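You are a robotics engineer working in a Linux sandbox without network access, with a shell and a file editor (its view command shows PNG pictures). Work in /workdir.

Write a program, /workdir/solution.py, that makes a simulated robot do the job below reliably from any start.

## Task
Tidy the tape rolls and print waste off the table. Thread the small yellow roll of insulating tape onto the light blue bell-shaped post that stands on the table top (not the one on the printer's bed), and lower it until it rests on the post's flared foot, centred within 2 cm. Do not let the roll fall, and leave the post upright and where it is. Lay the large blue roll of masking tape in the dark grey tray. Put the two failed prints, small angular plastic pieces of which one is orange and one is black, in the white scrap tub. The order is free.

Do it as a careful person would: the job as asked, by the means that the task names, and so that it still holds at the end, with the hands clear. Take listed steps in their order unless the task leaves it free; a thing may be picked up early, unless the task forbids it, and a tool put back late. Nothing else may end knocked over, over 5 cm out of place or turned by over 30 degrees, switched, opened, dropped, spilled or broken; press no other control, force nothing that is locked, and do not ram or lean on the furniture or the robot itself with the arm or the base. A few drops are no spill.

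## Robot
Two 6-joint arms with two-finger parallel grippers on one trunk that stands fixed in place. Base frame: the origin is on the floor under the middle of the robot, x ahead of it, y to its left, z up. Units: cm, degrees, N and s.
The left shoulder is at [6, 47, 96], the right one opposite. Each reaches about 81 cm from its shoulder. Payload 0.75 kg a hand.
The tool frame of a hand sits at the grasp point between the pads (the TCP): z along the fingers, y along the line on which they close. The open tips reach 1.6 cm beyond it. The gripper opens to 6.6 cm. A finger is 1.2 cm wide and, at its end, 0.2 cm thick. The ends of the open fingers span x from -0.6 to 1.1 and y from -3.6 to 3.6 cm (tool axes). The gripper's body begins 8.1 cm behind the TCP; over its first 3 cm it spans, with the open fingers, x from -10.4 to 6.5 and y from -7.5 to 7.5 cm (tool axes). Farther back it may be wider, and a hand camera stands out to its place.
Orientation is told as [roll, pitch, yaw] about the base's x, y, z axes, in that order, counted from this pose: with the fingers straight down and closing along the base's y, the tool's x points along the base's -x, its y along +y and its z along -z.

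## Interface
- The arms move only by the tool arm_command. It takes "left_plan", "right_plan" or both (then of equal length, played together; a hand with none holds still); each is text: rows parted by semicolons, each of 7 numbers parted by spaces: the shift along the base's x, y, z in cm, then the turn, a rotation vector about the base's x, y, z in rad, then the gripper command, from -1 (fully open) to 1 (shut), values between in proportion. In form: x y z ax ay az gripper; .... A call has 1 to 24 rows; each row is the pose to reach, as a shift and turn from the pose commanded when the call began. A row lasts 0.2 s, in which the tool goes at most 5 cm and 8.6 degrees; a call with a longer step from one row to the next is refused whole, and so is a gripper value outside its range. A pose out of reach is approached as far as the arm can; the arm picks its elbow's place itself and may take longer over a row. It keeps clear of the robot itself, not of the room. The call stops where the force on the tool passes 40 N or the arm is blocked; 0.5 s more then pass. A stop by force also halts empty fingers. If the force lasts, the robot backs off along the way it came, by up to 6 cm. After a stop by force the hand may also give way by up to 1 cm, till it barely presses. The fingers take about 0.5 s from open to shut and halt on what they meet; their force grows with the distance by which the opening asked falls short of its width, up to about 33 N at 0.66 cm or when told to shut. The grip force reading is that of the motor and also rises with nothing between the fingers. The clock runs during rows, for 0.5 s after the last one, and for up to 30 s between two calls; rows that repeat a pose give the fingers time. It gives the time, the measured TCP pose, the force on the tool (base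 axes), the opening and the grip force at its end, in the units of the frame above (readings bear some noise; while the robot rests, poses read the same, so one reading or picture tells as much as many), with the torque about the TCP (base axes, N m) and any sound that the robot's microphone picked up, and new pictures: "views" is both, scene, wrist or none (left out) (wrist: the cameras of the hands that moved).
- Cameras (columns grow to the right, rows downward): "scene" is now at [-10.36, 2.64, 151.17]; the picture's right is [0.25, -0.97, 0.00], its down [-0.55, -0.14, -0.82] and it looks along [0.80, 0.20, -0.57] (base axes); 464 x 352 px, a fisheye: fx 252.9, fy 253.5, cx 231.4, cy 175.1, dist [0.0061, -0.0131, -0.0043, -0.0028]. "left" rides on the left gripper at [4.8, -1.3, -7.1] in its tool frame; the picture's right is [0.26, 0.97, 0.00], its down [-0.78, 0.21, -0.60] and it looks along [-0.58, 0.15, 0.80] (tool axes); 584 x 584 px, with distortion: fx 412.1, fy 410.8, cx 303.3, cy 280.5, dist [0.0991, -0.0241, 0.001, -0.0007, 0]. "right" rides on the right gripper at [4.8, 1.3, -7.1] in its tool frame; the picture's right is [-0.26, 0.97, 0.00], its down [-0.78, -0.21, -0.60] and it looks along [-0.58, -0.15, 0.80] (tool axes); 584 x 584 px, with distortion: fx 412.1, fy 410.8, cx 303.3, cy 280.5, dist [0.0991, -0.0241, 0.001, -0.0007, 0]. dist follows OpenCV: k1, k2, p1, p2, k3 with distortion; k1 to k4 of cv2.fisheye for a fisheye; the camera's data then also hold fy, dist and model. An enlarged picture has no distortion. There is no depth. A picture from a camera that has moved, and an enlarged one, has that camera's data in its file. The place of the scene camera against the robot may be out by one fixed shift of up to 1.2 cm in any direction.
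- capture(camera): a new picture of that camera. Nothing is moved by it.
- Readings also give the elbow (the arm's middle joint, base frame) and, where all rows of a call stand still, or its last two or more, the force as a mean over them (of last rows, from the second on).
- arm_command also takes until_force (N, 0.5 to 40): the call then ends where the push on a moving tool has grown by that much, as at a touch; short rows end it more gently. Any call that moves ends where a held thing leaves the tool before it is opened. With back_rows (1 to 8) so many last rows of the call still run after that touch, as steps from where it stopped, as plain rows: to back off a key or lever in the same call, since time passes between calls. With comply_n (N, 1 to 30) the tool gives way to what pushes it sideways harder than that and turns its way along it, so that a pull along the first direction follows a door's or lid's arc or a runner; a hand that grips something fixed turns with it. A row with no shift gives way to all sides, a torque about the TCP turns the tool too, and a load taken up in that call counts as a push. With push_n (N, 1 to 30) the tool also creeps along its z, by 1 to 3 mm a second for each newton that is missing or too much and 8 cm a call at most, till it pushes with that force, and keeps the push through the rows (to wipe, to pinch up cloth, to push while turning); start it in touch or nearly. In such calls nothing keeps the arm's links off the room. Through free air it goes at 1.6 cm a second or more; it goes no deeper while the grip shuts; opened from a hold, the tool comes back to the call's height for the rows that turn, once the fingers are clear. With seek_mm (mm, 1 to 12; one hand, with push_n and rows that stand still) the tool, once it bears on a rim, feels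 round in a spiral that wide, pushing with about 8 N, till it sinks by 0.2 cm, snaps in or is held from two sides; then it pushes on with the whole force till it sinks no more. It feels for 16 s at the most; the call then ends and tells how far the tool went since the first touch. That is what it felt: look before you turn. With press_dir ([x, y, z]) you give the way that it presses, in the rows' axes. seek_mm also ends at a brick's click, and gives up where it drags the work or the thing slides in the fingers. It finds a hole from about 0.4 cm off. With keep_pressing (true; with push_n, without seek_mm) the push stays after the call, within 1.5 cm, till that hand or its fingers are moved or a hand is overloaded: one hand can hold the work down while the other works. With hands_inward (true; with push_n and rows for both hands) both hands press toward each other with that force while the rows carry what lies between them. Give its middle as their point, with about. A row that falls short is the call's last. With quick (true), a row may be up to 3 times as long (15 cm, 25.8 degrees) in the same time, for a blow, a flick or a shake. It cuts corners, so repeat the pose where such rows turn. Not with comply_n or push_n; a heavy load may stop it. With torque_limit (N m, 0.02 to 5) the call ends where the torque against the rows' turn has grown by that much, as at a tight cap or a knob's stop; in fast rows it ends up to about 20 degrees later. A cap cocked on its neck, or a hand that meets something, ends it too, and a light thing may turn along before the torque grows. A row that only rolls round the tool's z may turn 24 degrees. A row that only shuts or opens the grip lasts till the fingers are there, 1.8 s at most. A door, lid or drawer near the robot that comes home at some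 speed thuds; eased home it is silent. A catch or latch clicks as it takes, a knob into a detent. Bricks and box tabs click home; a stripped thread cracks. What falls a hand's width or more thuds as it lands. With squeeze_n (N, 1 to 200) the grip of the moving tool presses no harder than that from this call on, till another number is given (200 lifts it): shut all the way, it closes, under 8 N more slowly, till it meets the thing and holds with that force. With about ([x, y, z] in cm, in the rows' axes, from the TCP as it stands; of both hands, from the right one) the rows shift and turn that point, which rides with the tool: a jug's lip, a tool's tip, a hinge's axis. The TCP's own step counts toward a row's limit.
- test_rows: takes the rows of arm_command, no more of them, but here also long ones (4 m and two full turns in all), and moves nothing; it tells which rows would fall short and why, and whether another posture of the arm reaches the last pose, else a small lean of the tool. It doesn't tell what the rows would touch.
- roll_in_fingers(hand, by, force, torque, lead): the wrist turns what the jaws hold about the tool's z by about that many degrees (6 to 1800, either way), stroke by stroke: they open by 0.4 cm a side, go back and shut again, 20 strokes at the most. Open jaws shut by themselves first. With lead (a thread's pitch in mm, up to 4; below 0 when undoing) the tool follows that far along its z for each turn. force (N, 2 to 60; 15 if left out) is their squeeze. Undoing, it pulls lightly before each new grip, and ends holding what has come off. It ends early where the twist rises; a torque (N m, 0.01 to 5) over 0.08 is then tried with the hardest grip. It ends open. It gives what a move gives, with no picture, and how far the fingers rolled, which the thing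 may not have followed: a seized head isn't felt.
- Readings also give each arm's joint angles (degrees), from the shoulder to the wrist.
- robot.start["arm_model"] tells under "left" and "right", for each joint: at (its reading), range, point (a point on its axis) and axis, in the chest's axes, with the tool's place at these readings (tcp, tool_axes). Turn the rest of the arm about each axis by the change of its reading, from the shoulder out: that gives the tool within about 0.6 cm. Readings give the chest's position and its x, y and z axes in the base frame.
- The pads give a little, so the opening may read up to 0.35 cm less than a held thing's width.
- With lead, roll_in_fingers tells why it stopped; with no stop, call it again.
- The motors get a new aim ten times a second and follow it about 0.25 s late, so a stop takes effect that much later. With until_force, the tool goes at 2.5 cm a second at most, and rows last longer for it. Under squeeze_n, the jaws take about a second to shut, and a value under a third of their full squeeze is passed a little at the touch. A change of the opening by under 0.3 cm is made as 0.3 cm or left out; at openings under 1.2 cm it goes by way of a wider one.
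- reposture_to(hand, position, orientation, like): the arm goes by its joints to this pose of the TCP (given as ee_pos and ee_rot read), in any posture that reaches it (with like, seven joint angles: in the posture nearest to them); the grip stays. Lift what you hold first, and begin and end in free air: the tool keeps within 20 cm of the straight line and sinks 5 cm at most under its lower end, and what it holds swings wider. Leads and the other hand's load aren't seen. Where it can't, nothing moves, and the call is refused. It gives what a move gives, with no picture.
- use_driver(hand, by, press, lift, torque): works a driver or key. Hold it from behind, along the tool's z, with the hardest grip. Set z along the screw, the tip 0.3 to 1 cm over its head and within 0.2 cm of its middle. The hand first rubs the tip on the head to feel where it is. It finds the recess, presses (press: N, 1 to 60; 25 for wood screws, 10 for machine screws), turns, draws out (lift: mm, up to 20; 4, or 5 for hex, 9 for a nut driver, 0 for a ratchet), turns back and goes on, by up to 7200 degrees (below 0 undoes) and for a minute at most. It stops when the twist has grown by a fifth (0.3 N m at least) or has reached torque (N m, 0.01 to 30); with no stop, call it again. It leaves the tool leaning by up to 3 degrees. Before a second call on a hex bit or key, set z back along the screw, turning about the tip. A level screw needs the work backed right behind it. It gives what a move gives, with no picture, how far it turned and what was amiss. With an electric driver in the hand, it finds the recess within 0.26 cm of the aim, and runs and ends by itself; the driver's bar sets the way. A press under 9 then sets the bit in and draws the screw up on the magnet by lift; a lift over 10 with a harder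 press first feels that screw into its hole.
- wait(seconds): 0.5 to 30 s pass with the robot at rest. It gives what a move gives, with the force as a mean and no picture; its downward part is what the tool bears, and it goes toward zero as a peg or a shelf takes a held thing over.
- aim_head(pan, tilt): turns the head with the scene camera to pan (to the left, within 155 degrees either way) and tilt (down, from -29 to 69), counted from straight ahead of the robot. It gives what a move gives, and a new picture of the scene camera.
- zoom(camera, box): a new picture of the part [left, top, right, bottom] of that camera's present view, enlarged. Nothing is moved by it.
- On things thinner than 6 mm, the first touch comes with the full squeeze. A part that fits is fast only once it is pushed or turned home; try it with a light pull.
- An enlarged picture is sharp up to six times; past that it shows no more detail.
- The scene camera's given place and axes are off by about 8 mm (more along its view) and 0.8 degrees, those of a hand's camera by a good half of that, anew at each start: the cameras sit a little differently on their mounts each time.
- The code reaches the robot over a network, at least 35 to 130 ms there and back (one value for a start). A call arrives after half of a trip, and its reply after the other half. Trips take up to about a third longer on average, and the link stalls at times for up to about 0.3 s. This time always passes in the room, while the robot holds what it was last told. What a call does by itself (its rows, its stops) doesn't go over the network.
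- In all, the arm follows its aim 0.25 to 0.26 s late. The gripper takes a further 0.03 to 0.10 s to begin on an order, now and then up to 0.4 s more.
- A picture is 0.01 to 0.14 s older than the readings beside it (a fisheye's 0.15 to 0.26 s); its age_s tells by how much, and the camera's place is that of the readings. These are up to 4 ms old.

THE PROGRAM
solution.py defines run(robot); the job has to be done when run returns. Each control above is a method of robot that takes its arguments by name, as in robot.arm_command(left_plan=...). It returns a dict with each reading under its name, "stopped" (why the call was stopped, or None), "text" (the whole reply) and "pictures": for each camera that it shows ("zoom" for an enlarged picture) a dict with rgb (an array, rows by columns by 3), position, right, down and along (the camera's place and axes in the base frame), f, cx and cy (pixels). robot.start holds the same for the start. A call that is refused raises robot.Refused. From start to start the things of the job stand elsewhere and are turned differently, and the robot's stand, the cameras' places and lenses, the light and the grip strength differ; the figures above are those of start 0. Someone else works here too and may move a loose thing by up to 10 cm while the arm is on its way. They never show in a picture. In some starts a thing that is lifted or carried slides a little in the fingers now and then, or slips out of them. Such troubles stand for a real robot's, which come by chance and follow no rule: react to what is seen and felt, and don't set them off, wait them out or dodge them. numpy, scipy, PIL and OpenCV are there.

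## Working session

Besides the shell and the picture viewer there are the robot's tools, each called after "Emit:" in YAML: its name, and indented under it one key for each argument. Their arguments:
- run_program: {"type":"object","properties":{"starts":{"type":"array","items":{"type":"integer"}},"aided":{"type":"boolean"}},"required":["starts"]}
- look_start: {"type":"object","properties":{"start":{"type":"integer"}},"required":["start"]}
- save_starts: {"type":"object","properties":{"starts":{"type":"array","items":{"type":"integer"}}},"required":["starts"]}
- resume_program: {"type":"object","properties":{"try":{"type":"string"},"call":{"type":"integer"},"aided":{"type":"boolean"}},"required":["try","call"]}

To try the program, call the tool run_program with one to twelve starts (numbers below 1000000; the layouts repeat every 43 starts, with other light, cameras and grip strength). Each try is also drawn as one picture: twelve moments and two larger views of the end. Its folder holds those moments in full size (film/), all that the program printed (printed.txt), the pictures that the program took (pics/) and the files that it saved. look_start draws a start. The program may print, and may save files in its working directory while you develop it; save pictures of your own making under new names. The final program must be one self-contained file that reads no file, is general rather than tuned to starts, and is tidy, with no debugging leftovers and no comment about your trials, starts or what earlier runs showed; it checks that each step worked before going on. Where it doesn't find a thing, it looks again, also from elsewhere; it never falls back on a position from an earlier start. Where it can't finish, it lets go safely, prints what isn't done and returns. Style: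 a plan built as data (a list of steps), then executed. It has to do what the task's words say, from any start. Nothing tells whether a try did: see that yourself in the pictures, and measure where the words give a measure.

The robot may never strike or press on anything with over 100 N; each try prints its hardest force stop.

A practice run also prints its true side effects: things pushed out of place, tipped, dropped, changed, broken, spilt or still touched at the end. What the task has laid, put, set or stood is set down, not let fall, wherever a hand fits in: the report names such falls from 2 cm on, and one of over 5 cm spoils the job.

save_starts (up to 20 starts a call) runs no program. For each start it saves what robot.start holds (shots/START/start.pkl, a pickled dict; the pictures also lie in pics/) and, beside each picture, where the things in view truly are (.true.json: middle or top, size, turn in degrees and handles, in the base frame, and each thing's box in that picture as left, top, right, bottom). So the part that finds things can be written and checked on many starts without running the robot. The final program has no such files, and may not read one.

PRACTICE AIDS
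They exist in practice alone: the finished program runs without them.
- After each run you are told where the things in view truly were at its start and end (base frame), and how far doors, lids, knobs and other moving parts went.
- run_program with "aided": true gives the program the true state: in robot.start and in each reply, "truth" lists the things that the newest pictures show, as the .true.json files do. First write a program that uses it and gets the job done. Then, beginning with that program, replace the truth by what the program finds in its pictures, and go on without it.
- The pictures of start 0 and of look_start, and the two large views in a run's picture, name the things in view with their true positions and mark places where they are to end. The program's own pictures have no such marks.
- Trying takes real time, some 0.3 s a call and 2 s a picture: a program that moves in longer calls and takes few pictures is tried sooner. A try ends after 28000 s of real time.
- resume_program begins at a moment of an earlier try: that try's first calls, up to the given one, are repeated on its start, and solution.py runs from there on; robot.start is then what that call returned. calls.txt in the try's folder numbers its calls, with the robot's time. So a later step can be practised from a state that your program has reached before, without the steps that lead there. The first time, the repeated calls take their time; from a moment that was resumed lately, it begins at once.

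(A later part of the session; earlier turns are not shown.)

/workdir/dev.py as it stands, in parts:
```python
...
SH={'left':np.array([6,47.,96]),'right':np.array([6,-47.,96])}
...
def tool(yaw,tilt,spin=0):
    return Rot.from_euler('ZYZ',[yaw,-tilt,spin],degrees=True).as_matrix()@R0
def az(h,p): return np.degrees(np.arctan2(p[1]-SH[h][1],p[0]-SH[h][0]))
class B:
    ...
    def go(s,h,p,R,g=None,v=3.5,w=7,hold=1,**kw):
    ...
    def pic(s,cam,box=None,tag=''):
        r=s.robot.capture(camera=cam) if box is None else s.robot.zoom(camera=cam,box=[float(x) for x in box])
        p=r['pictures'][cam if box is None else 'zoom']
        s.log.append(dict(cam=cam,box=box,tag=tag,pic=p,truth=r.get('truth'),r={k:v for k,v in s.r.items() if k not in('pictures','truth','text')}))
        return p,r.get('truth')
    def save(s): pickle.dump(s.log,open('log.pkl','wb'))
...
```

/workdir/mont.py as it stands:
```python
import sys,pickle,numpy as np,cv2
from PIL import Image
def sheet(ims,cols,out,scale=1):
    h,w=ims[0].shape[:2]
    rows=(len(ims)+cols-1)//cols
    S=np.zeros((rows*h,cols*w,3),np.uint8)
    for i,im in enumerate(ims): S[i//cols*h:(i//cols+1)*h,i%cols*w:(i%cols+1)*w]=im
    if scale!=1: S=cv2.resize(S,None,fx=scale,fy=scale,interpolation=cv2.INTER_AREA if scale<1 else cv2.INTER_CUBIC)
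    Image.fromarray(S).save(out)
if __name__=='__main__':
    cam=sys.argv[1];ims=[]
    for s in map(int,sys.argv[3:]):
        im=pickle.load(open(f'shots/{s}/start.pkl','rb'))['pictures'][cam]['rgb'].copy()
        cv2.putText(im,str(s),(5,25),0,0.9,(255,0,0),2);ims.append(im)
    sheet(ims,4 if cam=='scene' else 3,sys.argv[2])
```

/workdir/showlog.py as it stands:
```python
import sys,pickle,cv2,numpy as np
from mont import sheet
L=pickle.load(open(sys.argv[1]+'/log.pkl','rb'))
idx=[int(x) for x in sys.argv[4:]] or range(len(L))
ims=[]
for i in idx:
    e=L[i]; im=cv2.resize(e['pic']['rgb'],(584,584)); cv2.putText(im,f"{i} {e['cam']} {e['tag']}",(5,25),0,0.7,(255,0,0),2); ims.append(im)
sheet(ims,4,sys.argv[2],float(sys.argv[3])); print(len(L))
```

View /workdir/v/a.png

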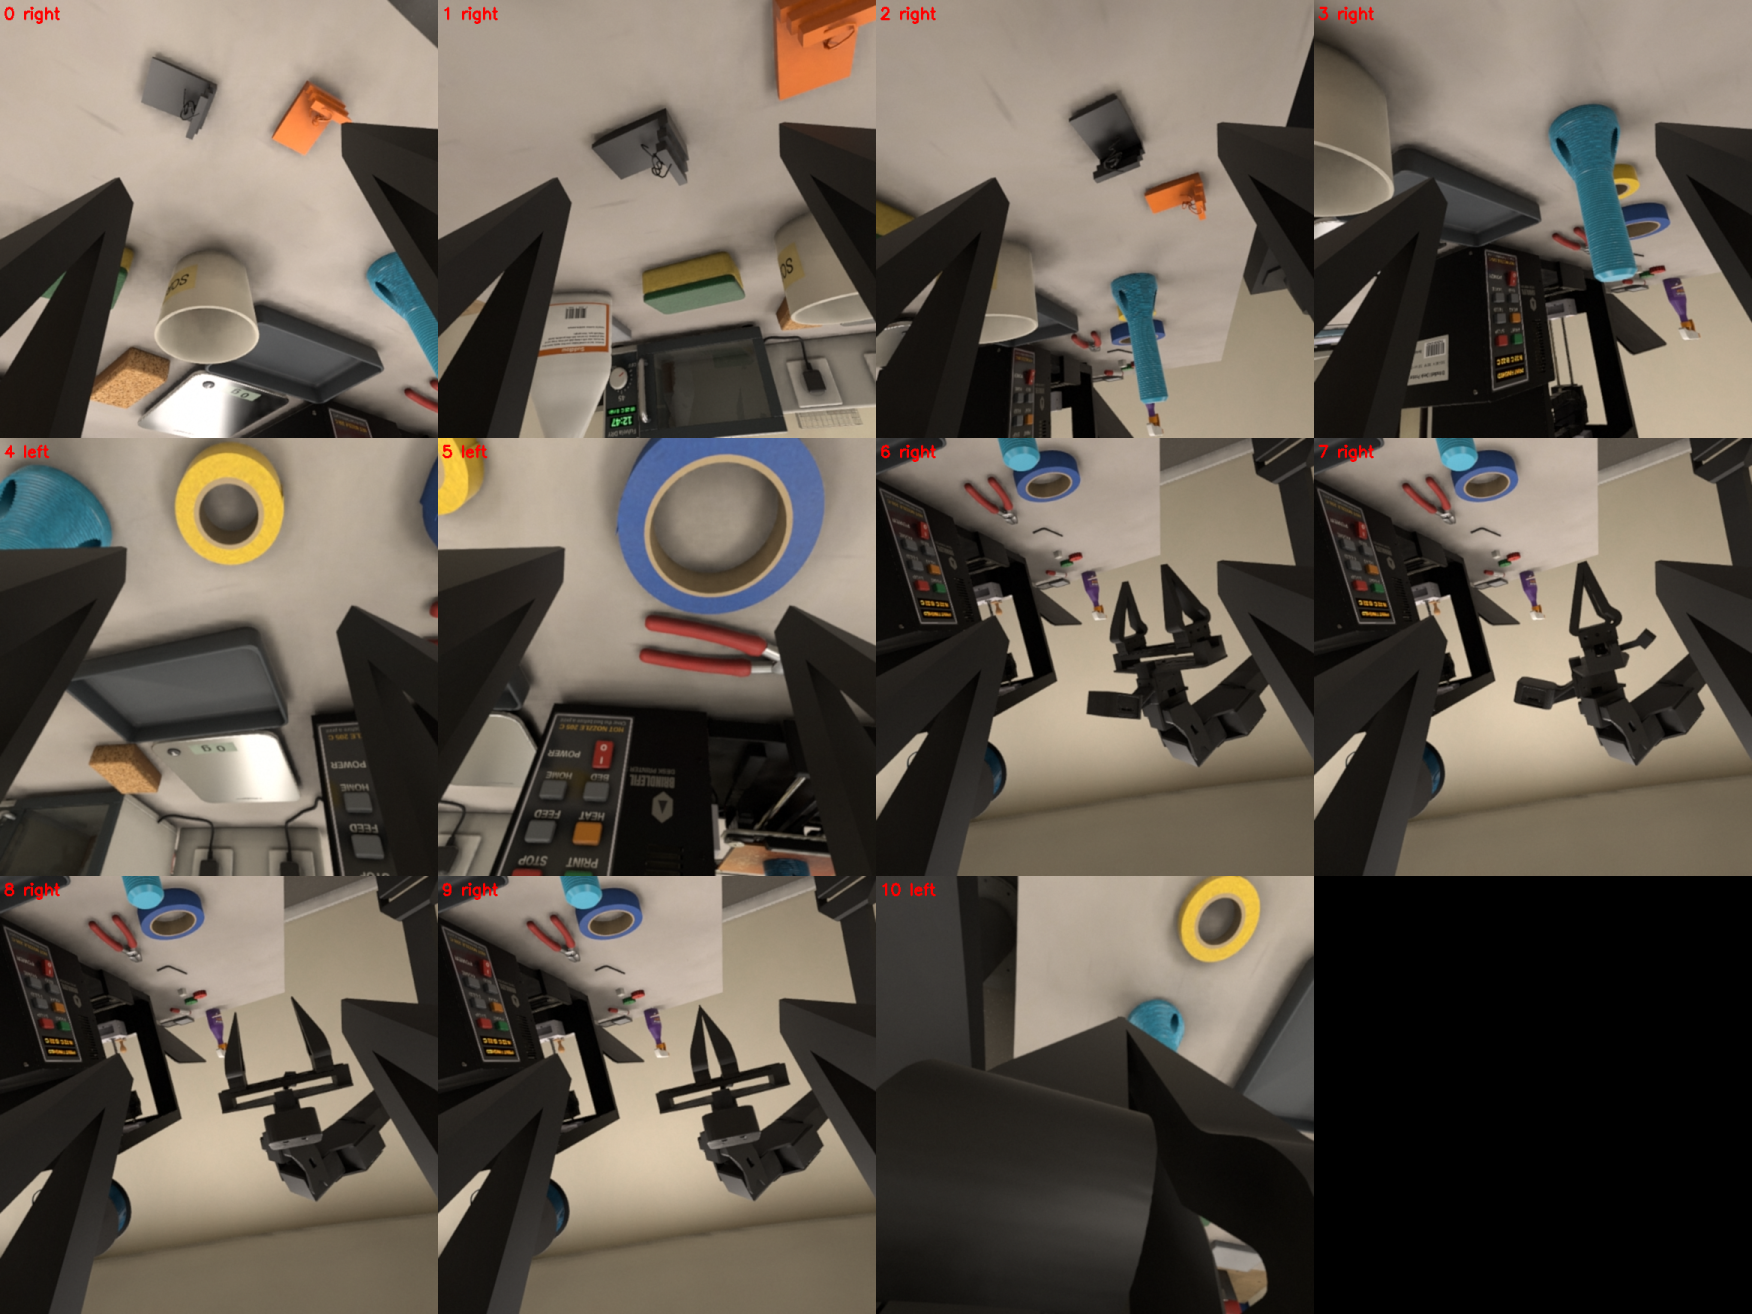

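```bash
cd /workdir; cat > solution.py <<'E'
import sys; sys.path.insert(0,'/workdir')
from dev import *
def run(robot):
    b=B(robot)
    def z(cam,P,size,tag):
        p,T=b.pic(cam)
        d=np.array(P)-p['position']; zz=d@p['along']
        c=np.array([p['cx']+p['f']*(d@p['right'])/zz,p['cy']+p['f']*(d@p['down'])/zz]); h=size/2*p['f']/zz
        b.pic(cam,np.clip([c[0]-h,c[1]-h,c[0]+h,c[1]+h],0,583),tag)
    O=[32.7,-4.5,91.3];K=[36.2,-13.3,91.3]
    b.go('right',[33,-6,106],tool(50,0)); z('right',O,9,'o')
    b.go('right',[26,-6,99],tool(0,20)); z('right',O,9,'o')
    b.go('right',[30,-22,99],tool(90,20)); z('right',O,9,'o');z('right',K,9,'k')
    b.go('right',[35,-8,100],tool(75,35)); z('right',[40.1,14.8,96.9],19,'post')
    b.go('right',[36,-12,114],tool(60,20))
    b.go('right',[50,-3,114],tool(45,0)); z('right',[51.7,-1.4,94],15,'tub')
    b.go('right',[33,-5,120],tool(90,55)); 
    b.go('left',[33,22,115],tool(0,0)); z('right',[33,22,122],26,'side')
    b.go('left',[33,22,115],tool(-90,0)); z('right',[33,22,122],26,'front')
    b.save()
E
```

```text
(no output)
```

Emit:
run_program:
  starts: [1]
  aided: true

```text
start 1: the program ran to its end; ended at 22 s after 25 calls; force stops 0; side effects: none; picture: runs/007_start1/film.png
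truly, at the start (base frame, cm): insulating tape middle [42.0, 25.9, 90.9], turned -178.0 degrees; light blue printed post middle [40.1, 14.8, 96.9], turned -90.0 degrees; masking tape middle [45.0, 42.2, 91.2], turned 0.0 degrees; finished parts tray middle [58.5, 15.5, 91.4], turned -88.0 degrees; failed print middle [32.7, -4.5, 91.3], turned 5.0 degrees; scrap tub middle [51.7, -1.4, 93.5], turned 1.0 degrees; failed print middle [36.2, -13.3, 91.3], turned -80.0 degrees; bed cleaner spray trigger middle [55.5, -31.7, 108.0], turned to -0.0 degrees (shut 0.0, open 20.0); bed cleaner spray middle [57.0, -29.0, 101.2], turned 60.0 degrees; stop key middle [65.4, 30.7, 106.1], slid to -0.0 (shut 0.0, open 0.3); feed key middle [65.4, 30.7, 103.0], slid to -0.0 (shut 0.0, open 0.3); print key middle [65.4, 34.3, 106.1], slid to -0.0 (shut 0.0, open 0.3); home key middle [65.4, 30.7, 99.9], slid to -0.0 (shut 0.0, open 0.3); heat key middle [65.4, 34.3, 103.0], slid to -0.0 (shut 0.0, open 0.3); bed key middle [65.4, 34.3, 99.9], slid to -0.0 (shut 0.0, open 0.3); printer power switch middle [65.2, 34.3, 96.7], turned to 14.0 degrees (shut -14.0, open 14.0)
truly, at the end (base frame, cm): insulating tape middle [42.0, 25.9, 90.9], turned -178.0 degrees; light blue printed post middle [40.1, 14.8, 96.9], turned -90.0 degrees; masking tape middle [45.0, 42.2, 91.2], turned 0.0 degrees; finished parts tray middle [58.5, 15.5, 91.4], turned -88.0 degrees; failed print middle [32.7, -4.5, 91.3], turned 5.0 degrees; scrap tub middle [51.7, -1.4, 93.5], turned 1.0 degrees; failed print middle [36.2, -13.3, 91.3], turned -80.0 degrees; stop key middle [65.4, 30.7, 106.1], slid to -0.0 (shut 0.0, open 0.3); feed key middle [65.4, 30.7, 103.0], slid to -0.0 (shut 0.0, open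 0.3); print key middle [65.4, 34.3, 106.1], slid to -0.0 (shut 0.0, open 0.3); bed cleaner spray trigger middle [55.5, -31.7, 108.0], turned to -0.0 degrees (shut 0.0, open 20.0); heat key middle [65.4, 34.3, 103.0], slid to -0.0 (shut 0.0, open 0.3); home key middle [65.4, 30.7, 99.9], slid to -0.0 (shut 0.0, open 0.3); sponge middle [56.0, -14.0, 91.6]; bed key middle [65.4, 34.3, 99.9], slid to -0.0 (shut 0.0, open 0.3); printer power switch middle [65.2, 34.3, 96.7], turned to 14.0 degrees (shut -14.0, open 14.0)
truly, parts that move: bed cleaner spray trigger turns from 0 (shut) to 20 (open) degrees: -0 at the start, -0 to -0 on the way, -0 at the end; stop key slides from 0 (shut) to 3 (open) mm: -0 at the start, -0 to -0 on the way, -0 at the end; feed key slides from 0 (shut) to 3 (open) mm: -0 at the start, -0 to -0 on the way, -0 at the end; print key slides from 0 (shut) to 3 (open) mm: -0 at the start, -0 to -0 on the way, -0 at the end; home key slides from 0 (shut) to 3 (open) mm: -0 at the start, -0 to -0 on the way, -0 at the end; heat key slides from 0 (shut) to 3 (open) mm: -0 at the start, -0 to -0 on the way, -0 at the end; bed key slides from 0 (shut) to 3 (open) mm: -0 at the start, -0 to -0 on the way, -0 at the end; printer power switch turns from -14 (shut) to 14 (open) degrees: 14 at the start, 14 to 14 on the way, 14 at the end
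```

```bash
cd /workdir; python3 showlog.py runs/007_start1 v/a.png 0.85 1 3 5 7 9 11 13 15
```

```text
16
```

View /workdir/v/a.png

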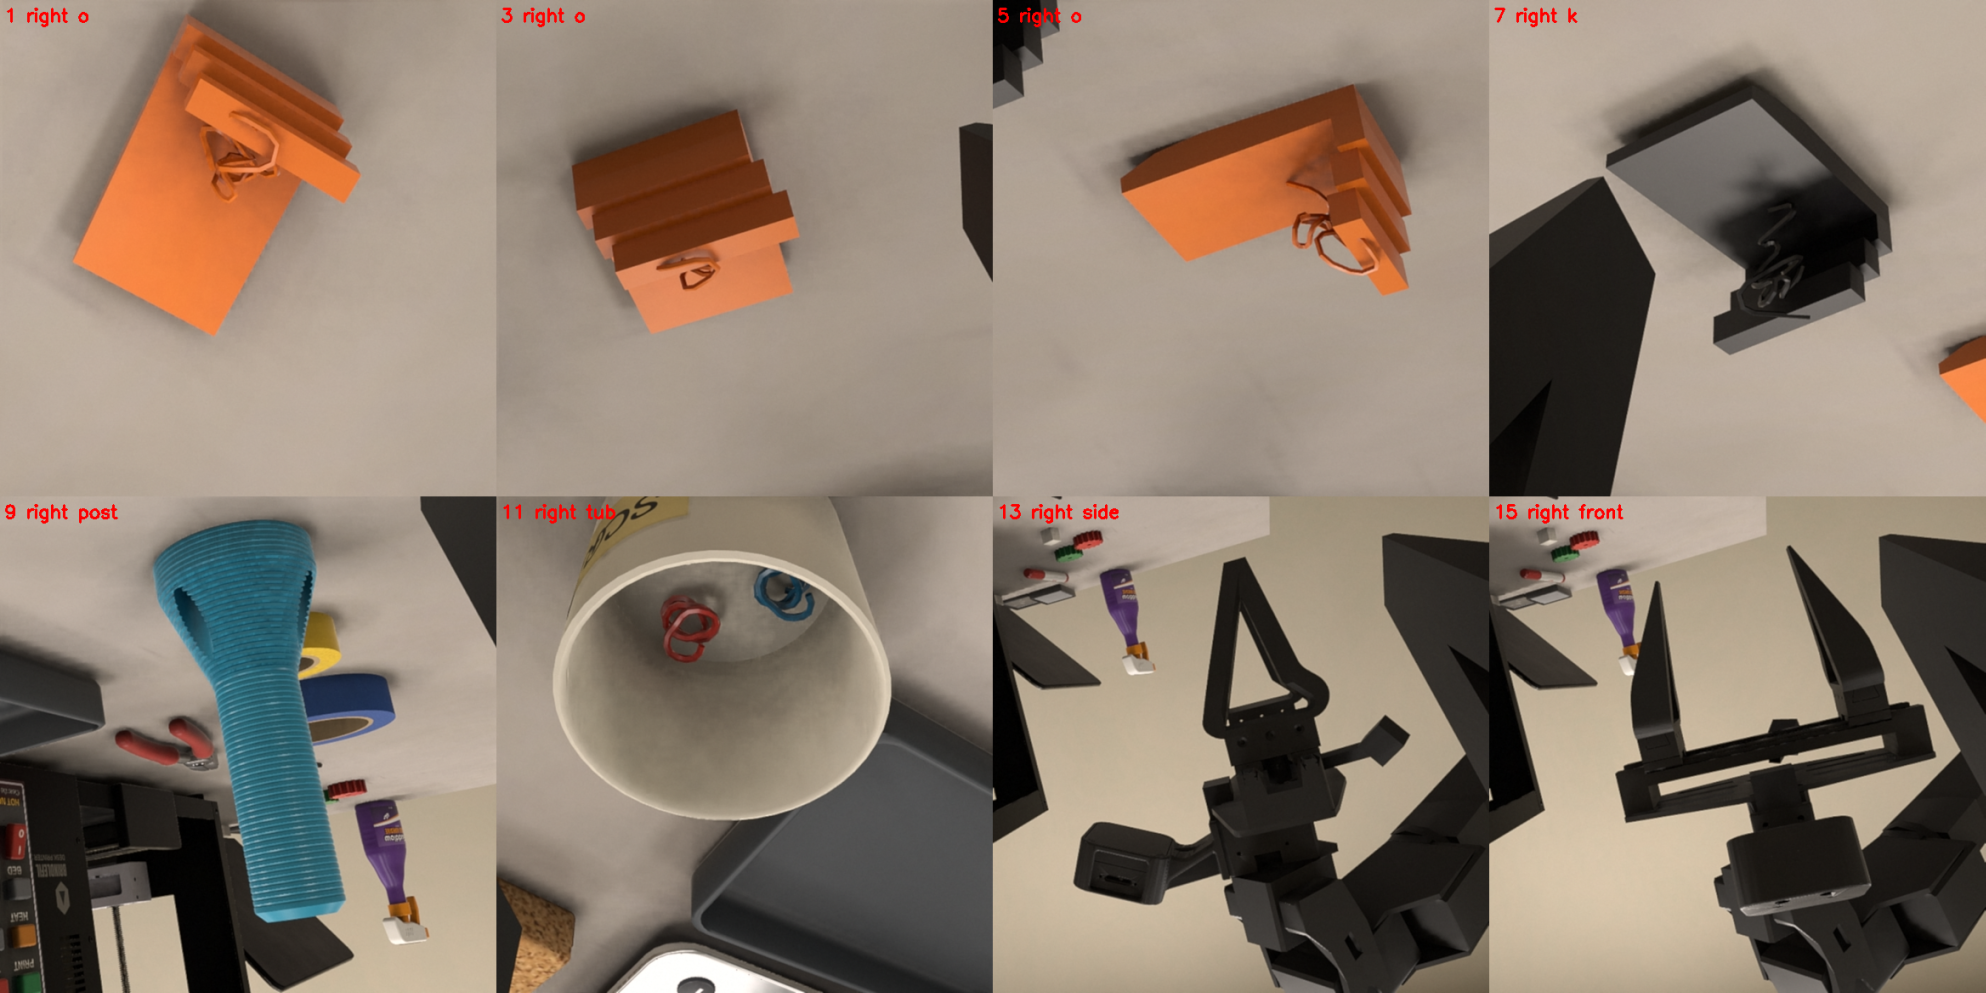

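```bash
cd /workdir
cat > vis0.py <<'E'
import numpy as np, cv2, pickle, json
from scipy.spatial.transform import Rotation as Rot
from scipy.optimize import least_squares
class Cam:
    def __init__(s,p):
        s.p=p; s.rgb=p['rgb']; s.pos=np.array(p['position'],float)
        U,_,V=np.linalg.svd(np.array([p['right'],p['down'],p['along']],float)); s.R=U@V
        s.K=np.array([[p['f'],0,p['cx']],[0,p.get('fy',p['f']),p['cy']],[0,0,1.]]); s.d=np.array(p.get('dist',np.zeros(5)),float); s.fish=p.get('model')=='fisheye'
    def norm(s,uv):
        uv=np.asarray(uv,float).reshape(-1,1,2)
        if s.fish: return cv2.fisheye.undistortPoints(uv,s.K,s.d).reshape(-1,2)
        return cv2.undistortPointsIter(uv,s.K,s.d,None,None,(3,30,1e-9)).reshape(-1,2)
    def pix(s,P,R=None,pos=None):
        Q=(np.asarray(P,float).reshape(-1,3)-(s.pos if pos is None else pos))@(s.R if R is None else R).T
        f=cv2.fisheye.projectPoints if s.fish else cv2.projectPoints
        return f(Q.reshape(-1,1,3),np.zeros(3),np.zeros(3),s.K,s.d)[0].reshape(-1,2)
def rev(prof,n=64):
    a=np.arange(n)*2*np.pi/n
    return np.concatenate([np.c_[r*np.cos(a),r*np.sin(a),np.full(n,z)] for r,z in prof])
def sd(V,pts):
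    q=V[:,:2]/np.maximum(V[:,2:],0.5)
    h=q[cv2.convexHull(q.astype(np.float32)*1000,returnPoints=False)[:,0]]
    e=np.roll(h,-1,0)-h; n=np.c_[e[:,1],-e[:,0]]/np.maximum(np.linalg.norm(e,axis=1),1e-12)[:,None]
    return (pts@n.T-(h*n).sum(1)).max(1)
def wb(rgb):
    x=rgb.reshape(-1,3).astype(np.float32); mx=x.max(1); mn=x.min(1)
    ok=(mx-mn<0.3*mx)&(mx>90)
    return np.median(x[ok],0) if ok.sum()>100 else np.array([180,170,160.])
def scores(rgb):
    w=wb(rgb); x=cv2.GaussianBlur(rgb.astype(np.float32),(0,0),0.7)/w
    r,g,b=x[...,0],x[...,1],x[...,2]; mx=x.max(2)+0.08
    return dict(yellow=np.minimum((g-b)/mx,1.5*(1.45*g-r)/mx*1.0), cyan=np.minimum((g-r)/mx, 3*(g-0.55*b)/mx), blue=np.minimum((b-g)/mx*1.0,2*(0.85*b-g)/mx), orange=np.minimum((r-g)/mx,2*(g-b)/mx+0.1), dark=1-x.max(2)),x
E
cat > t1.py <<'E'
from vis0 import *
from mont import sheet
out={}
for s in range(46):
    d=pickle.load(open(f'shots/{s}/start.pkl','rb'))
    for c in ['left','right','scene']:
        cam=Cam(d['pictures'][c]); S,x=scores(cam.rgb)
        for t in json.load(open(f'shots/{s}/pics/000_{c}.true.json'))['things']:
            if 'box' not in t or 'size' not in t: continue
            b=t['box']; p=x[max(b[1],0):b[3],max(b[0],0):b[2]].reshape(-1,3)
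            if len(p)<50: continue
            hsv=cv2.cvtColor(p[None],cv2.COLOR_RGB2HSV)[0]
            m=(hsv[:,1]>0.35)&(hsv[:,2]>0.2)
            if m.sum()>50: out.setdefault((t['name'],c=='scene'),[]).append(np.percentile(hsv[m],[20,50,80],axis=0))
    print(s,wb(d['pictures']['left']['rgb']),wb(d['pictures']['right']['rgb']),wb(d['pictures']['scene']['rgb'])) if s<12 else 0
np.set_printoptions(precision=2,suppress=True,linewidth=200)
for k,v in sorted(out.items()):
    v=np.array(v); print(k,len(v),'H',np.median(v[:,:,0],0),np.percentile(v[:,1,0],[10,90]),'S',np.median(v[:,:,1],0),'V',np.median(v[:,:,2],0))
E
python3 t1.py
```

```text
0 [177. 165. 152.] [118. 110. 103.] [175. 166. 155.]
1 [187. 173. 156.] [165. 151. 130.] [166. 152. 135.]
2 [183. 178. 173.] [122. 108.  95.] [197. 181. 163.]
3 [226. 205. 173.] [222. 206. 178.] [152. 136. 116.]
4 [156. 158. 152.] [174. 166. 153.] [143. 135. 119.]
5 [201. 178. 154.] [176. 158. 137.] [187. 168. 139.]
6 [199. 191. 177.] [106.  97.  86.] [198. 180. 156.]
7 [154. 138. 123.] [131. 119. 102.] [186. 177. 158.]
8 [184. 166. 143.] [167. 149. 129.] [159. 148. 131.]
9 [200. 191. 176.] [ 95. 108. 109.] [181. 174. 154.]
10 [190. 171. 155.] [116. 111.  99.] [156. 140. 122.]
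11 [165. 160. 150.] [188. 186. 173.] [166. 161. 147.]
('bed cleaner spray', False) 21 H [25.13 33.2  34.96] [24.24 34.42] S [0.48 0.7  0.86] V [0.6  0.85 0.94]
('bed cleaner spray', True) 32 H [31.01 32.49 34.17] [26.52 35.03] S [0.43 0.55 0.73] V [0.62 0.79 0.93]
('failed print', False) 31 H [20.95 22.14 23.06] [19.61 23.22] S [0.55 0.59 0.67] V [0.83 1.14 1.26]
('failed print', True) 45 H [19.44 20.53 21.91] [19.4  22.62] S [0.46 0.56 0.65] V [0.89 1.09 1.25]
('filament curl', False) 2 H [4.97 6.28 7.89] [5.88 6.68] S [0.4  0.46 0.52] V [0.42 0.49 0.53]
('finished parts tray', False) 16 H [196.59 197.37 198.71] [ 50.06 198.72] S [0.54 0.62 0.65] V [0.8  0.94 1.26]
('finished parts tray', True) 23 H [198.93 200.06 201.74] [197.68 201.24] S [0.48 0.59 0.66] V [0.78 0.97 1.14]
('insulating tape', False) 39 H [47.26 49.77 50.65] [48.45 54.43] S [0.52 0.65 0.67] V [0.85 1.24 1.27]
('insulating tape', True) 46 H [46.62 48.88 49.89] [47.99 51.22] S [0.43 0.5  0.61] V [0.74 1.07 1.22]
('light blue printed post', False) 56 H [197.54 198.7  199.79] [197.95 199.44] S [0.55 0.63 0.67] V [0.8  0.9  1.04]
('light blue printed post', True) 46 H [199.26 200.75 202.23] [199.32 201.88] S [0.52 0.63 0.69] V [0.83 0.92 1.04]
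('masking tape', False) 40 H [221.06 221.98 222.6 ] [221.38 222.39] S [0.54 0.57 0.62] V [0.56 1.   1.05]
('masking tape', True) 46 H [222.25 223.27 224.43] [222.62 224.19] S [0.43 0.54 0.63] V [0.56 0.95 1.02]
('pliers', False) 2 H [0.73 1.86 3.93] [1.75 1.98] S [0.5  0.55 0.62] V [0.56 0.83 0.91]
('pliers', True) 8 H [  1.18   3.04 358.36] [  2.53 357.4 ] S [0.4  0.47 0.53] V [0.56 0.68 0.77]
('printed gear', False) 8 H [66.84 70.75 72.42] [  2.55 139.2 ] S [0.59 0.65 0.68] V [0.41 0.76 0.85]
('printed gear', True) 8 H [  2.88  35.15 109.7 ] [  2.71 131.94] S [0.49 0.58 0.65] V [0.56 0.8  1.02]
('scrap tub', False) 31 H [32.75 34.03 45.51] [31.66 47.25] S [0.38 0.42 0.47] V [0.56 0.73 0.87]
('scrap tub', True) 5 H [ 45.79 198.49 199.89] [ 47.09 199.69] S [0.37 0.47 0.6 ] V [0.68 0.86 1.03]
```

```bash
cd /workdir; cat >> vis0.py <<'E'
from scipy.ndimage import map_coordinates
HUE=dict(yellow=(41,62),cyan=(186,209),blue=(212,240),orange=(10,29))
def hsv_of(rgb):
    x=rgb.astype(np.float32)/wb(rgb)
    return x,cv2.cvtColor(cv2.GaussianBlur(x,(0,0),0.8),cv2.COLOR_RGB2HSV)
def mask_of(hsv,name):
    lo,hi=HUE[name]
    m=((hsv[...,0]>lo)&(hsv[...,0]<hi)&(hsv[...,1]>0.33)&(hsv[...,2]>0.22)).astype(np.uint8)
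    return cv2.morphologyEx(cv2.morphologyEx(m,cv2.MORPH_OPEN,np.ones((3,3))),cv2.MORPH_CLOSE,np.ones((3,3)))
def outline(x,m,holes=False,minlen=40):
    cs,_=cv2.findContours(m,cv2.RETR_LIST if holes else cv2.RETR_EXTERNAL,cv2.CHAIN_APPROX_NONE)
    cs=[c[:,0] for c in cs if len(c)>minlen]
    if not cs: return np.zeros((0,2)),np.zeros((0,3))
    p=np.concatenate(cs); H,W=m.shape
    p=p[(p[:,0]>4)&(p[:,1]>4)&(p[:,0]<W-5)&(p[:,1]<H-5)]
    gy,gx=np.gradient(cv2.GaussianBlur(m.astype(np.float32),(0,0),2))
    n=-np.c_[gx[p[:,1],p[:,0]],gy[p[:,1],p[:,0]]]; n/=np.linalg.norm(n,axis=1)[:,None]+1e-9
    t=np.arange(-3,4.01,0.5); q=p[:,None]+n[:,None]*t[None,:,None]
    c=np.stack([map_coordinates(x[...,k],[q[...,1],q[...,0]],order=1,mode='nearest') for k in range(3)],-1)
    a,b=c[:,:2].mean(1),c[:,-2:].mean(1); d=a-b
    f=np.clip(((c-b[:,None])*d[:,None]).sum(2)/((d*d).sum(1)[:,None]+1e-9),0,1)
    return p+n*(t[0]-0.25+0.5*f.sum(1))[:,None],b
def near(m,uv,r):
    n,l,st,ce=cv2.connectedComponentsWithStats(m)
    best=None
    ys,xs=np.nonzero(m)
    if not len(xs): return m*0
    i=np.argmin((xs-uv[0])**2+(ys-uv[1])**2)
    return (l==l[ys[i],xs[i]]).astype(np.uint8)
E
cat > t2.py <<'E'
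from vis0 import *
L=pickle.load(open('runs/007_start1/log.pkl','rb'))+pickle.load(open('runs/006_start1/log.pkl','rb'))
views=[(Cam(L[i]['pic']),[40.1,14.8,90]) for i in (9,8,16+3)]
for s,c in [(1,'left'),(3,'right')]:
    d=pickle.load(open(f'shots/{s}/start.pkl','rb')); t=[t for t in json.load(open(f'shots/{s}/pics/000_{c}.true.json'))['things'] if 'post' in t['name']][0]
    views.append((Cam(d['pictures'][c]),t['centre'][:2]+[90]))
data=[]
for cam,P in views:
    x,h=hsv_of(cam.rgb); m=near(mask_of(h,'cyan'),cam.pix(np.array(P)+[0,0,7])[0],0); p,_=outline(x,m); data.append((cam,np.array(P),cam.norm(p[::2])))
def res(v):
    z0,r1,z1,r2,z2,r3=v[:6]; out=[]
    A=rev([(3.15,0),(3.15,z0),(r1,z1)]); Bv=rev([(r1,0),(r1,z1),(r2,z2),(r3,13.8)])
    for i,(cam,P,q) in enumerate(data):
        w=v[6+5*i:11+5*i]; R=Rot.from_rotvec([w[3],w[4],0]).as_matrix()
        f=lambda V:sd((V@R.T+P+w[:3]-cam.pos)@cam.R.T,q)
        out.append(np.minimum(f(A),f(Bv))*412)
    return np.concatenate(out)
v=np.r_[1,1.45,5,1.45,13.4,1.1,np.zeros(5*len(data))]
for fs in (10,1,0.3): r=least_squares(res,v,loss='soft_l1',f_scale=fs,diff_step=None,x_scale=np.r_[np.ones(6),np.tile([1,1,1,.05,.05],len(data))]); v=r.x
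print(v[:6].round(3)); print((v[6:].reshape(-1,5)*[1,1,1,57.3,57.3]).round(2)); print(np.median(abs(r.fun)),np.percentile(abs(r.fun),90))
# profile of view 0
cam,P,q=data[0]; w=v[6:11]; R=Rot.from_rotvec([w[3],w[4],0]).as_matrix()
o=R.T@(cam.pos-P-w[:3]); D=np.c_[q,np.ones(len(q))]@cam.R@R
t=-(D[:,:2]@o[:2])/(D[:,:2]**2).sum(1); X=o+D*t[:,None]; rr=np.hypot(X[:,0],X[:,1])
for z in np.arange(2,14,0.5):
    k=abs(X[:,2]-z)<0.2
    if k.any(): print(z,rr[k].mean().round(3),rr[k].std().round(3),end=' | ')
print()
# rings
for name,col,Ro,H,ri in [('insulating tape','yellow',3.1,1.9,1.9),('masking tape','blue',5.6,2.5,4.1)]:
  for s in (0,1,2,4,6,7,10,12):
    d=pickle.load(open(f'shots/{s}/start.pkl','rb')); t=[t for t in json.load(open(f'shots/{s}/pics/000_left.true.json'))['things'] if name==t['name']]
    if not t: continue
    cam=Cam(d['pictures']['left']); P=np.array(t[0]['centre'][:2]+[90]); x,h=hsv_of(cam.rgb); m=near(mask_of(h,col),cam.pix(P)[0],0); p,b=outline(x,m,True); q=cam.norm(p[b.max(1)>0.35])
    def res(w):
        R=Rot.from_rotvec([w[3],w[4],0]).as_matrix(); f=lambda V:sd((V@R.T+P+w[:3]-cam.pos)@cam.R.T,q)
        return np.maximum(f(rev([(Ro,0),(Ro,H)])),-f(rev([(w[5],H)])))*412
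    w=np.r_[0,0,0,0,0,ri]
    for fs in (10,1,0.3): r=least_squares(res,w,loss='soft_l1',f_scale=fs,x_scale=[1,1,1,.05,.05,1]); w=r.x
    print(col,s,(w*[1,1,1,57.3,57.3,1]).round(2),np.median(abs(r.fun)).round(2),len(q))
E
python3 t2.py
```

```text
[ 1.119  1.562  5.281  1.564 13.461  1.21 ]
[[-0.76 -0.44 -0.6   0.52 -0.03]
 [-0.75 -0.44 -0.59  0.53  0.04]
 [-0.38 -0.97 -0.56 -1.    0.06]
 [-0.1   1.4   0.2   1.24  0.44]
 [ 0.18 -2.93  1.46 -0.57 -2.37]]
0.20754468918590063 0.6548908385131073
2.0 2.853 0.063 | 2.5 2.651 0.06 | 3.0 2.472 0.032 | 3.5 2.257 0.043 | 4.0 2.076 0.047 | 4.5 1.867 0.04 | 5.0 1.677 0.048 | 5.5 1.572 0.022 | 6.0 1.589 0.023 | 6.5 1.585 0.026 | 7.0 1.555 0.027 | 7.5 1.577 0.03 | 8.0 1.549 0.02 | 8.5 1.55 0.011 | 9.0 1.559 0.008 | 9.5 1.567 0.017 | 10.0 1.584 0.027 | 10.5 1.56 0.015 | 11.0 1.555 0.023 | 11.5 1.561 0.011 | 12.0 1.559 0.011 | 12.5 1.563 0.009 | 13.0 1.56 0.01 | 13.5 1.475 0.086 | 
yellow 0 [-1.06 -0.7  -0.16 -1.45 -1.34  1.86] 0.21 420
yellow 1 [-0.62  1.51  0.42  2.02 -0.88  1.79] 0.15 329
yellow 2 [-1.04  0.29  0.18  0.37 -0.83  1.87] 0.21 393
yellow 4 [-1.   -1.24 -0.2  -1.37 -1.04  1.84] 0.2 370
yellow 6 [-0.64 -0.85  0.   -0.74 -1.3   1.84] 0.22 388
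yellow 7 [-0.82  1.06 -0.43  1.76  0.05  1.92] 0.3 425
yellow 10 [-1.43 -5.14 -1.51 -5.69  1.2  -1.78] 0.13 318
yellow 12 [ 1.1   1.58  0.44  2.06 -3.54  1.78] 0.1 298
blue 0 [-1.93 -0.69 -0.93 -2.84  1.4   4.13] 0.08 477
blue 1 [-0.38  2.56  1.27 44.06 18.28  5.39] 0.17 54
blue 2 [-1.85  0.65 -0.1  -0.5   1.75  4.14] 0.07 225
blue 4 [-0.34 -1.29 -0.59 -1.42  0.9   4.12] 0.09 551
blue 6 [-0.53 -0.8  -0.82 -1.64  1.7   4.13] 0.06 228
blue 7 [-0.48  0.94  0.1   1.48  1.28  4.12] 0.09 532
blue 10 [-0.01 -4.65 -2.85 -6.61  2.24  4.12] 0.09 507
blue 12 [ 0.43  1.94  0.48  2.69 -1.52  4.08] 0.11 158
```

```bash
cd /workdir; cat > t3.py <<'E'
from vis0 import *
import itertools
L=pickle.load(open('runs/007_start1/log.pkl','rb'))
def box(lo,hi): return np.array(list(itertools.product(*zip(lo,hi))))
data=[]
for i in (1,3,5):
    cam=Cam(L[i]['pic']); x,h=hsv_of(cam.rgb); m=near(mask_of(h,'orange'),[292,292],0); p,_=outline(x,m); data.append((cam,cam.norm(p[::2])))
def parts(v):
    t,w,z1,z2,dx,dy,W=v[:7]
    return [box([-2.2,-W/2,0],[2.2,W/2,t]),box([-2.2,-W/2,0],[-2.2+w,W/2,z1]),box([-2.2+dx,-W/2+dy,z1],[-2.2+w+dx,W/2+dy,z2]),box([-2.2+2*dx,-W/2+2*dy,z2],[-2.2+w+2*dx,W/2+2*dy,2.5])]
def res(v):
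    out=[]
    for i,(cam,q) in enumerate(data):
        w=v[7+6*i:13+6*i]; R=Rot.from_rotvec(w[3:]).as_matrix()@Rot.from_euler('z',5,degrees=True).as_matrix()
        out.append(np.min([sd((V@R.T+[32.7,-4.5,90]+w[:3]-cam.pos)@cam.R.T,q) for V in parts(v)],0)*412)
    return np.concatenate(out)
v=np.r_[.4,.5,1.1,1.8,.15,.2,3,np.zeros(18)]
for fs in (20,2,0.3): r=least_squares(res,v,loss='soft_l1',f_scale=fs,x_scale=np.r_[np.ones(7)*.1,np.tile([1,1,1,.05,.05,.05],3)]); v=r.x
print(v[:7].round(3)); print((v[7:].reshape(-1,6)*[1,1,1,57.3,57.3,57.3]).round(2)); print(np.median(abs(r.fun)),np.percentile(abs(r.fun),90))
L=pickle.load(open('runs/006_start1/log.pkl','rb'))
from PIL import Image
im=L[4]['pic']['rgb'][0:200,210:410]; Image.fromarray(cv2.resize(im,None,fx=4,fy=4,interpolation=cv2.INTER_CUBIC)).save('v/a.png')
cam=Cam(L[4]['pic']); x,h=hsv_of(cam.rgb); P=np.array([42,25.9,90]); m=near(mask_of(h,'yellow'),cam.pix(P)[0],0); p,b=outline(x,m,True); q=cam.norm(p)
def res(w):
    R=Rot.from_rotvec([w[3],w[4],0]).as_matrix(); f=lambda V:sd((V@R.T+P+w[:3]-cam.pos)@cam.R.T,q)
    return np.maximum(f(rev([(3.1,0),(3.1,1.9)])),-f(rev([(w[5],1.9)])))*412
w=np.r_[0,0,0,0,0,1.9]
for fs in (10,1,0.3): r=least_squares(res,w,loss='soft_l1',f_scale=fs,x_scale=[1,1,1,.05,.05,1]); w=r.x
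print(w*[1,1,1,57.3,57.3,1]); R=Rot.from_rotvec([w[3],w[4],0]).as_matrix()
for rr in np.arange(1.45,2.05,0.04):
    uv=cam.pix(rev([(rr,1.9)])@R.T+P+w[:3]); print(round(rr,2),np.median(np.stack([map_coordinates(x[...,k],uv.T[::-1],order=1) for k in range(3)],-1),0).round(2))
E
python3 t3.py
```

```text
[ 1.307 -0.304  3.252  2.593  0.643  0.147  2.99 ]
[[  0.35  -1.    -1.64 -10.82  -5.93   1.21]
 [  0.87  -0.96  -1.57  -2.97  25.74   4.45]
 [ -0.29   1.82  -1.9   -9.88  -1.22   1.51]]
0.23541706448598823 2.77770956012953
[-0.41247528  0.99383798  0.11422986  1.21743138  0.03447482  2.01460015]
1.45 [0.45 0.4  0.33]
1.49 [0.45 0.41 0.33]
1.53 [0.45 0.41 0.33]
1.57 [0.46 0.42 0.33]
1.61 [0.47 0.42 0.33]
1.65 [0.52 0.46 0.36]
1.69 [0.66 0.6  0.47]
1.73 [0.88 0.81 0.67]
1.77 [1.06 0.98 0.83]
1.81 [1.14 1.05 0.88]
1.85 [1.15 1.06 0.88]
1.89 [1.15 1.06 0.87]
1.93 [1.16 1.06 0.85]
1.97 [1.18 1.08 0.81]
2.01 [1.24 1.12 0.75]
```

View /workdir/v/a.png

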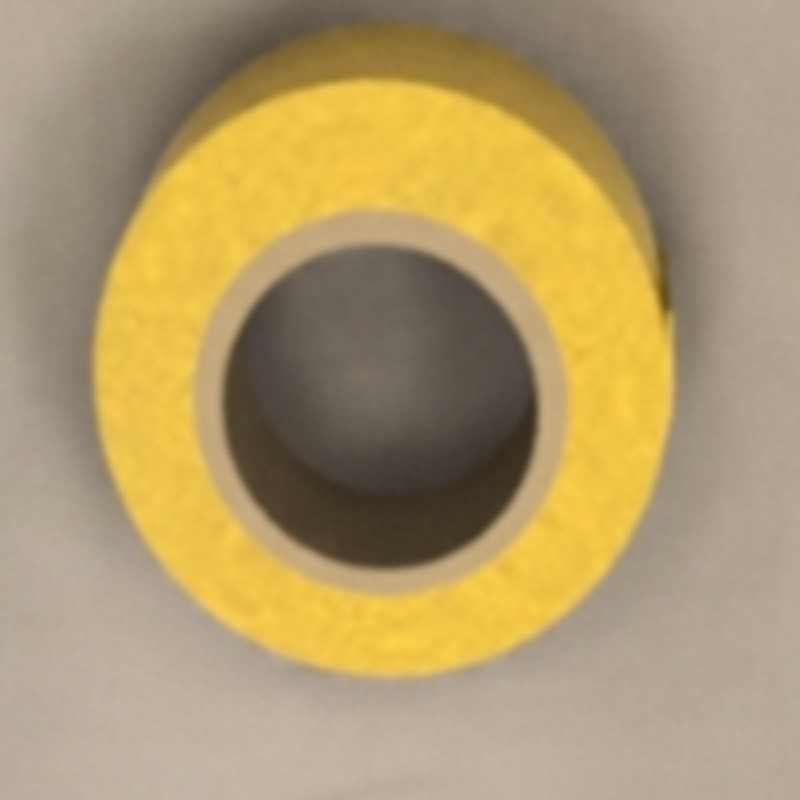

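```bash
cd /workdir; python3 - <<'E'
import re
s=open('t3.py').read()
s=s[:s.index("L=pickle.load(open('runs/006")]
s=s.replace("    return np.concatenate(out)","    return np.concatenate(out+[(v-v0)*pw])")
s=s.replace("for fs in (20,2,0.3): r=least_squares(res,v,loss='soft_l1',f_scale=fs,x_scale=np.r_[np.ones(7)*.1,np.tile([1,1,1,.05,.05,.05],3)]); v=r.x",
"""v0=v.copy()
from scipy.optimize import least_squares
for k,fs in ((3000,50),(300,10),(30,2),(3,0.5)):
    pw=np.r_[np.ones(7)*k,np.tile([0,0,0,k,k,k],3)]
    r=least_squares(res,v,loss='soft_l1',f_scale=fs,x_scale=np.r_[np.ones(7)*.1,np.tile([1,1,1,.05,.05,.05],3)]); v=r.x""")
s+='''
from mont import sheet
ims=[]
for i,(cam,q) in enumerate(data):
    w=v[7+6*i:13+6*i]; R=Rot.from_rotvec(w[3:]).as_matrix()@Rot.from_euler('z',5,degrees=True).as_matrix(); im=cam.rgb.copy()
    for V in parts(v):
        uv=cam.pix(V@R.T+[32.7,-4.5,90]+w[:3])
        for a in range(8):
            for b in (1,2,4):
                cv2.line(im,tuple(uv[a].round().astype(int)),tuple(uv[a^b].round().astype(int)),(0,0,255),1)
    ims.append(im)
sheet(ims,3,'v/a.png',0.8)
'''
open('t3.py','w').write(s)
E
python3 t3.py
```

```text
[0.71  0.494 1.138 1.752 0.212 0.225 2.98 ]
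[[-0.12 -1.13  0.31  0.44  0.63  2.08]
 [ 0.34 -1.05  0.04 -2.63 -0.01  1.19]
 [-0.73 -0.53 -0.1  -1.28  2.22  4.68]]
0.1278042671052827 0.8933882376598615
```

View /workdir/v/a.png

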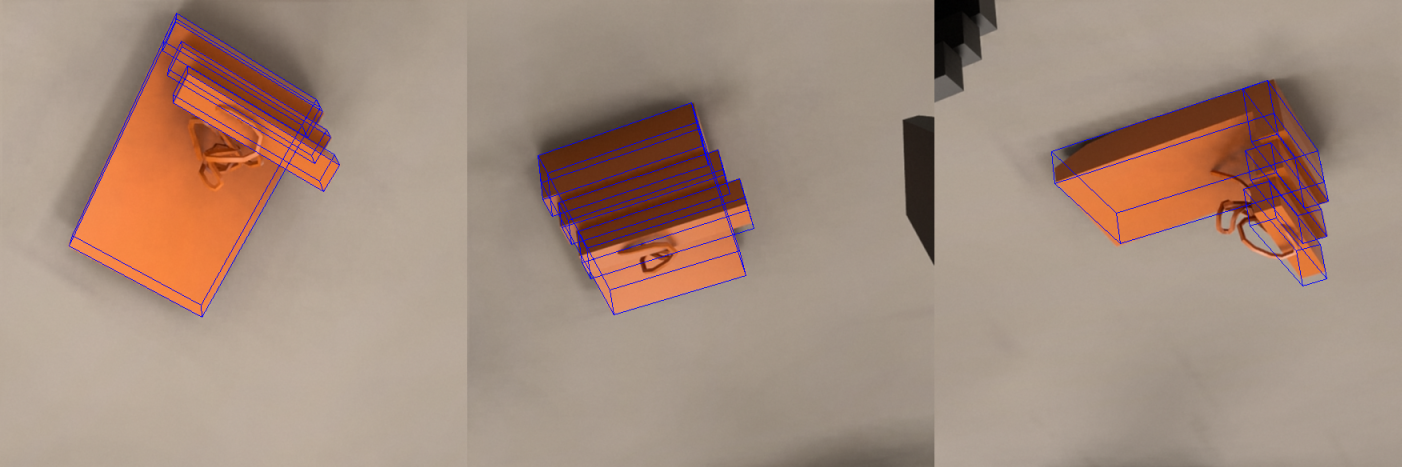

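```bash
cd /workdir
cat > solution.py <<'E'
import sys; sys.path.insert(0,'/workdir')
from dev import *
def run(robot):
    b=B(robot); T={t['name']:np.array(t['centre']) for t in robot.start['truth']}
    Y=T['insulating tape'];P=T['light blue printed post'];M=T['masking tape']
    rng=np.random.default_rng(1)
    b.go('right',[25,-45,116],tool(0,0))
    C=(Y+P)/2
    def sweep(h,C,n):
        last=None
        for i in range(n):
            for k in range(200):
                tilt=rng.uniform(0,35); spin=rng.uniform(-25,25); z=rng.uniform(108,116); 
                yaw=az(h,C)+rng.uniform(-25,25); R=tool(yaw,tilt,spin)
                look=R@np.array([-0.42,0,0.9]); look/=-look[2]; cam=C*[1,1,0]+[0,0,93]-look*(z+6-93)+np.r_[rng.normal(0,2,2),0]
                p=cam-R@np.array([4.8,0,-7.1]); w=p-20*R[:,2]-SH[h]
                if p[2]>107.5 and 27<np.linalg.norm(w)<58 and p[0]>17: break
            b.go(h,p,R,hold=3); b.pic(h,tag='a'); print(h,p.round(1),round(tilt),'err',b.err[0].round(2),b.err[1].round(1),b.r[h+'_wrist_force'])
    sweep('left',C,14)
    b.go('left',[25,45,116],tool(0,0))
    b.go('right',[25,-15,116],tool(50,0))
    sweep('right',C,14)
    b.save()
E
```

```text
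(no output)
```

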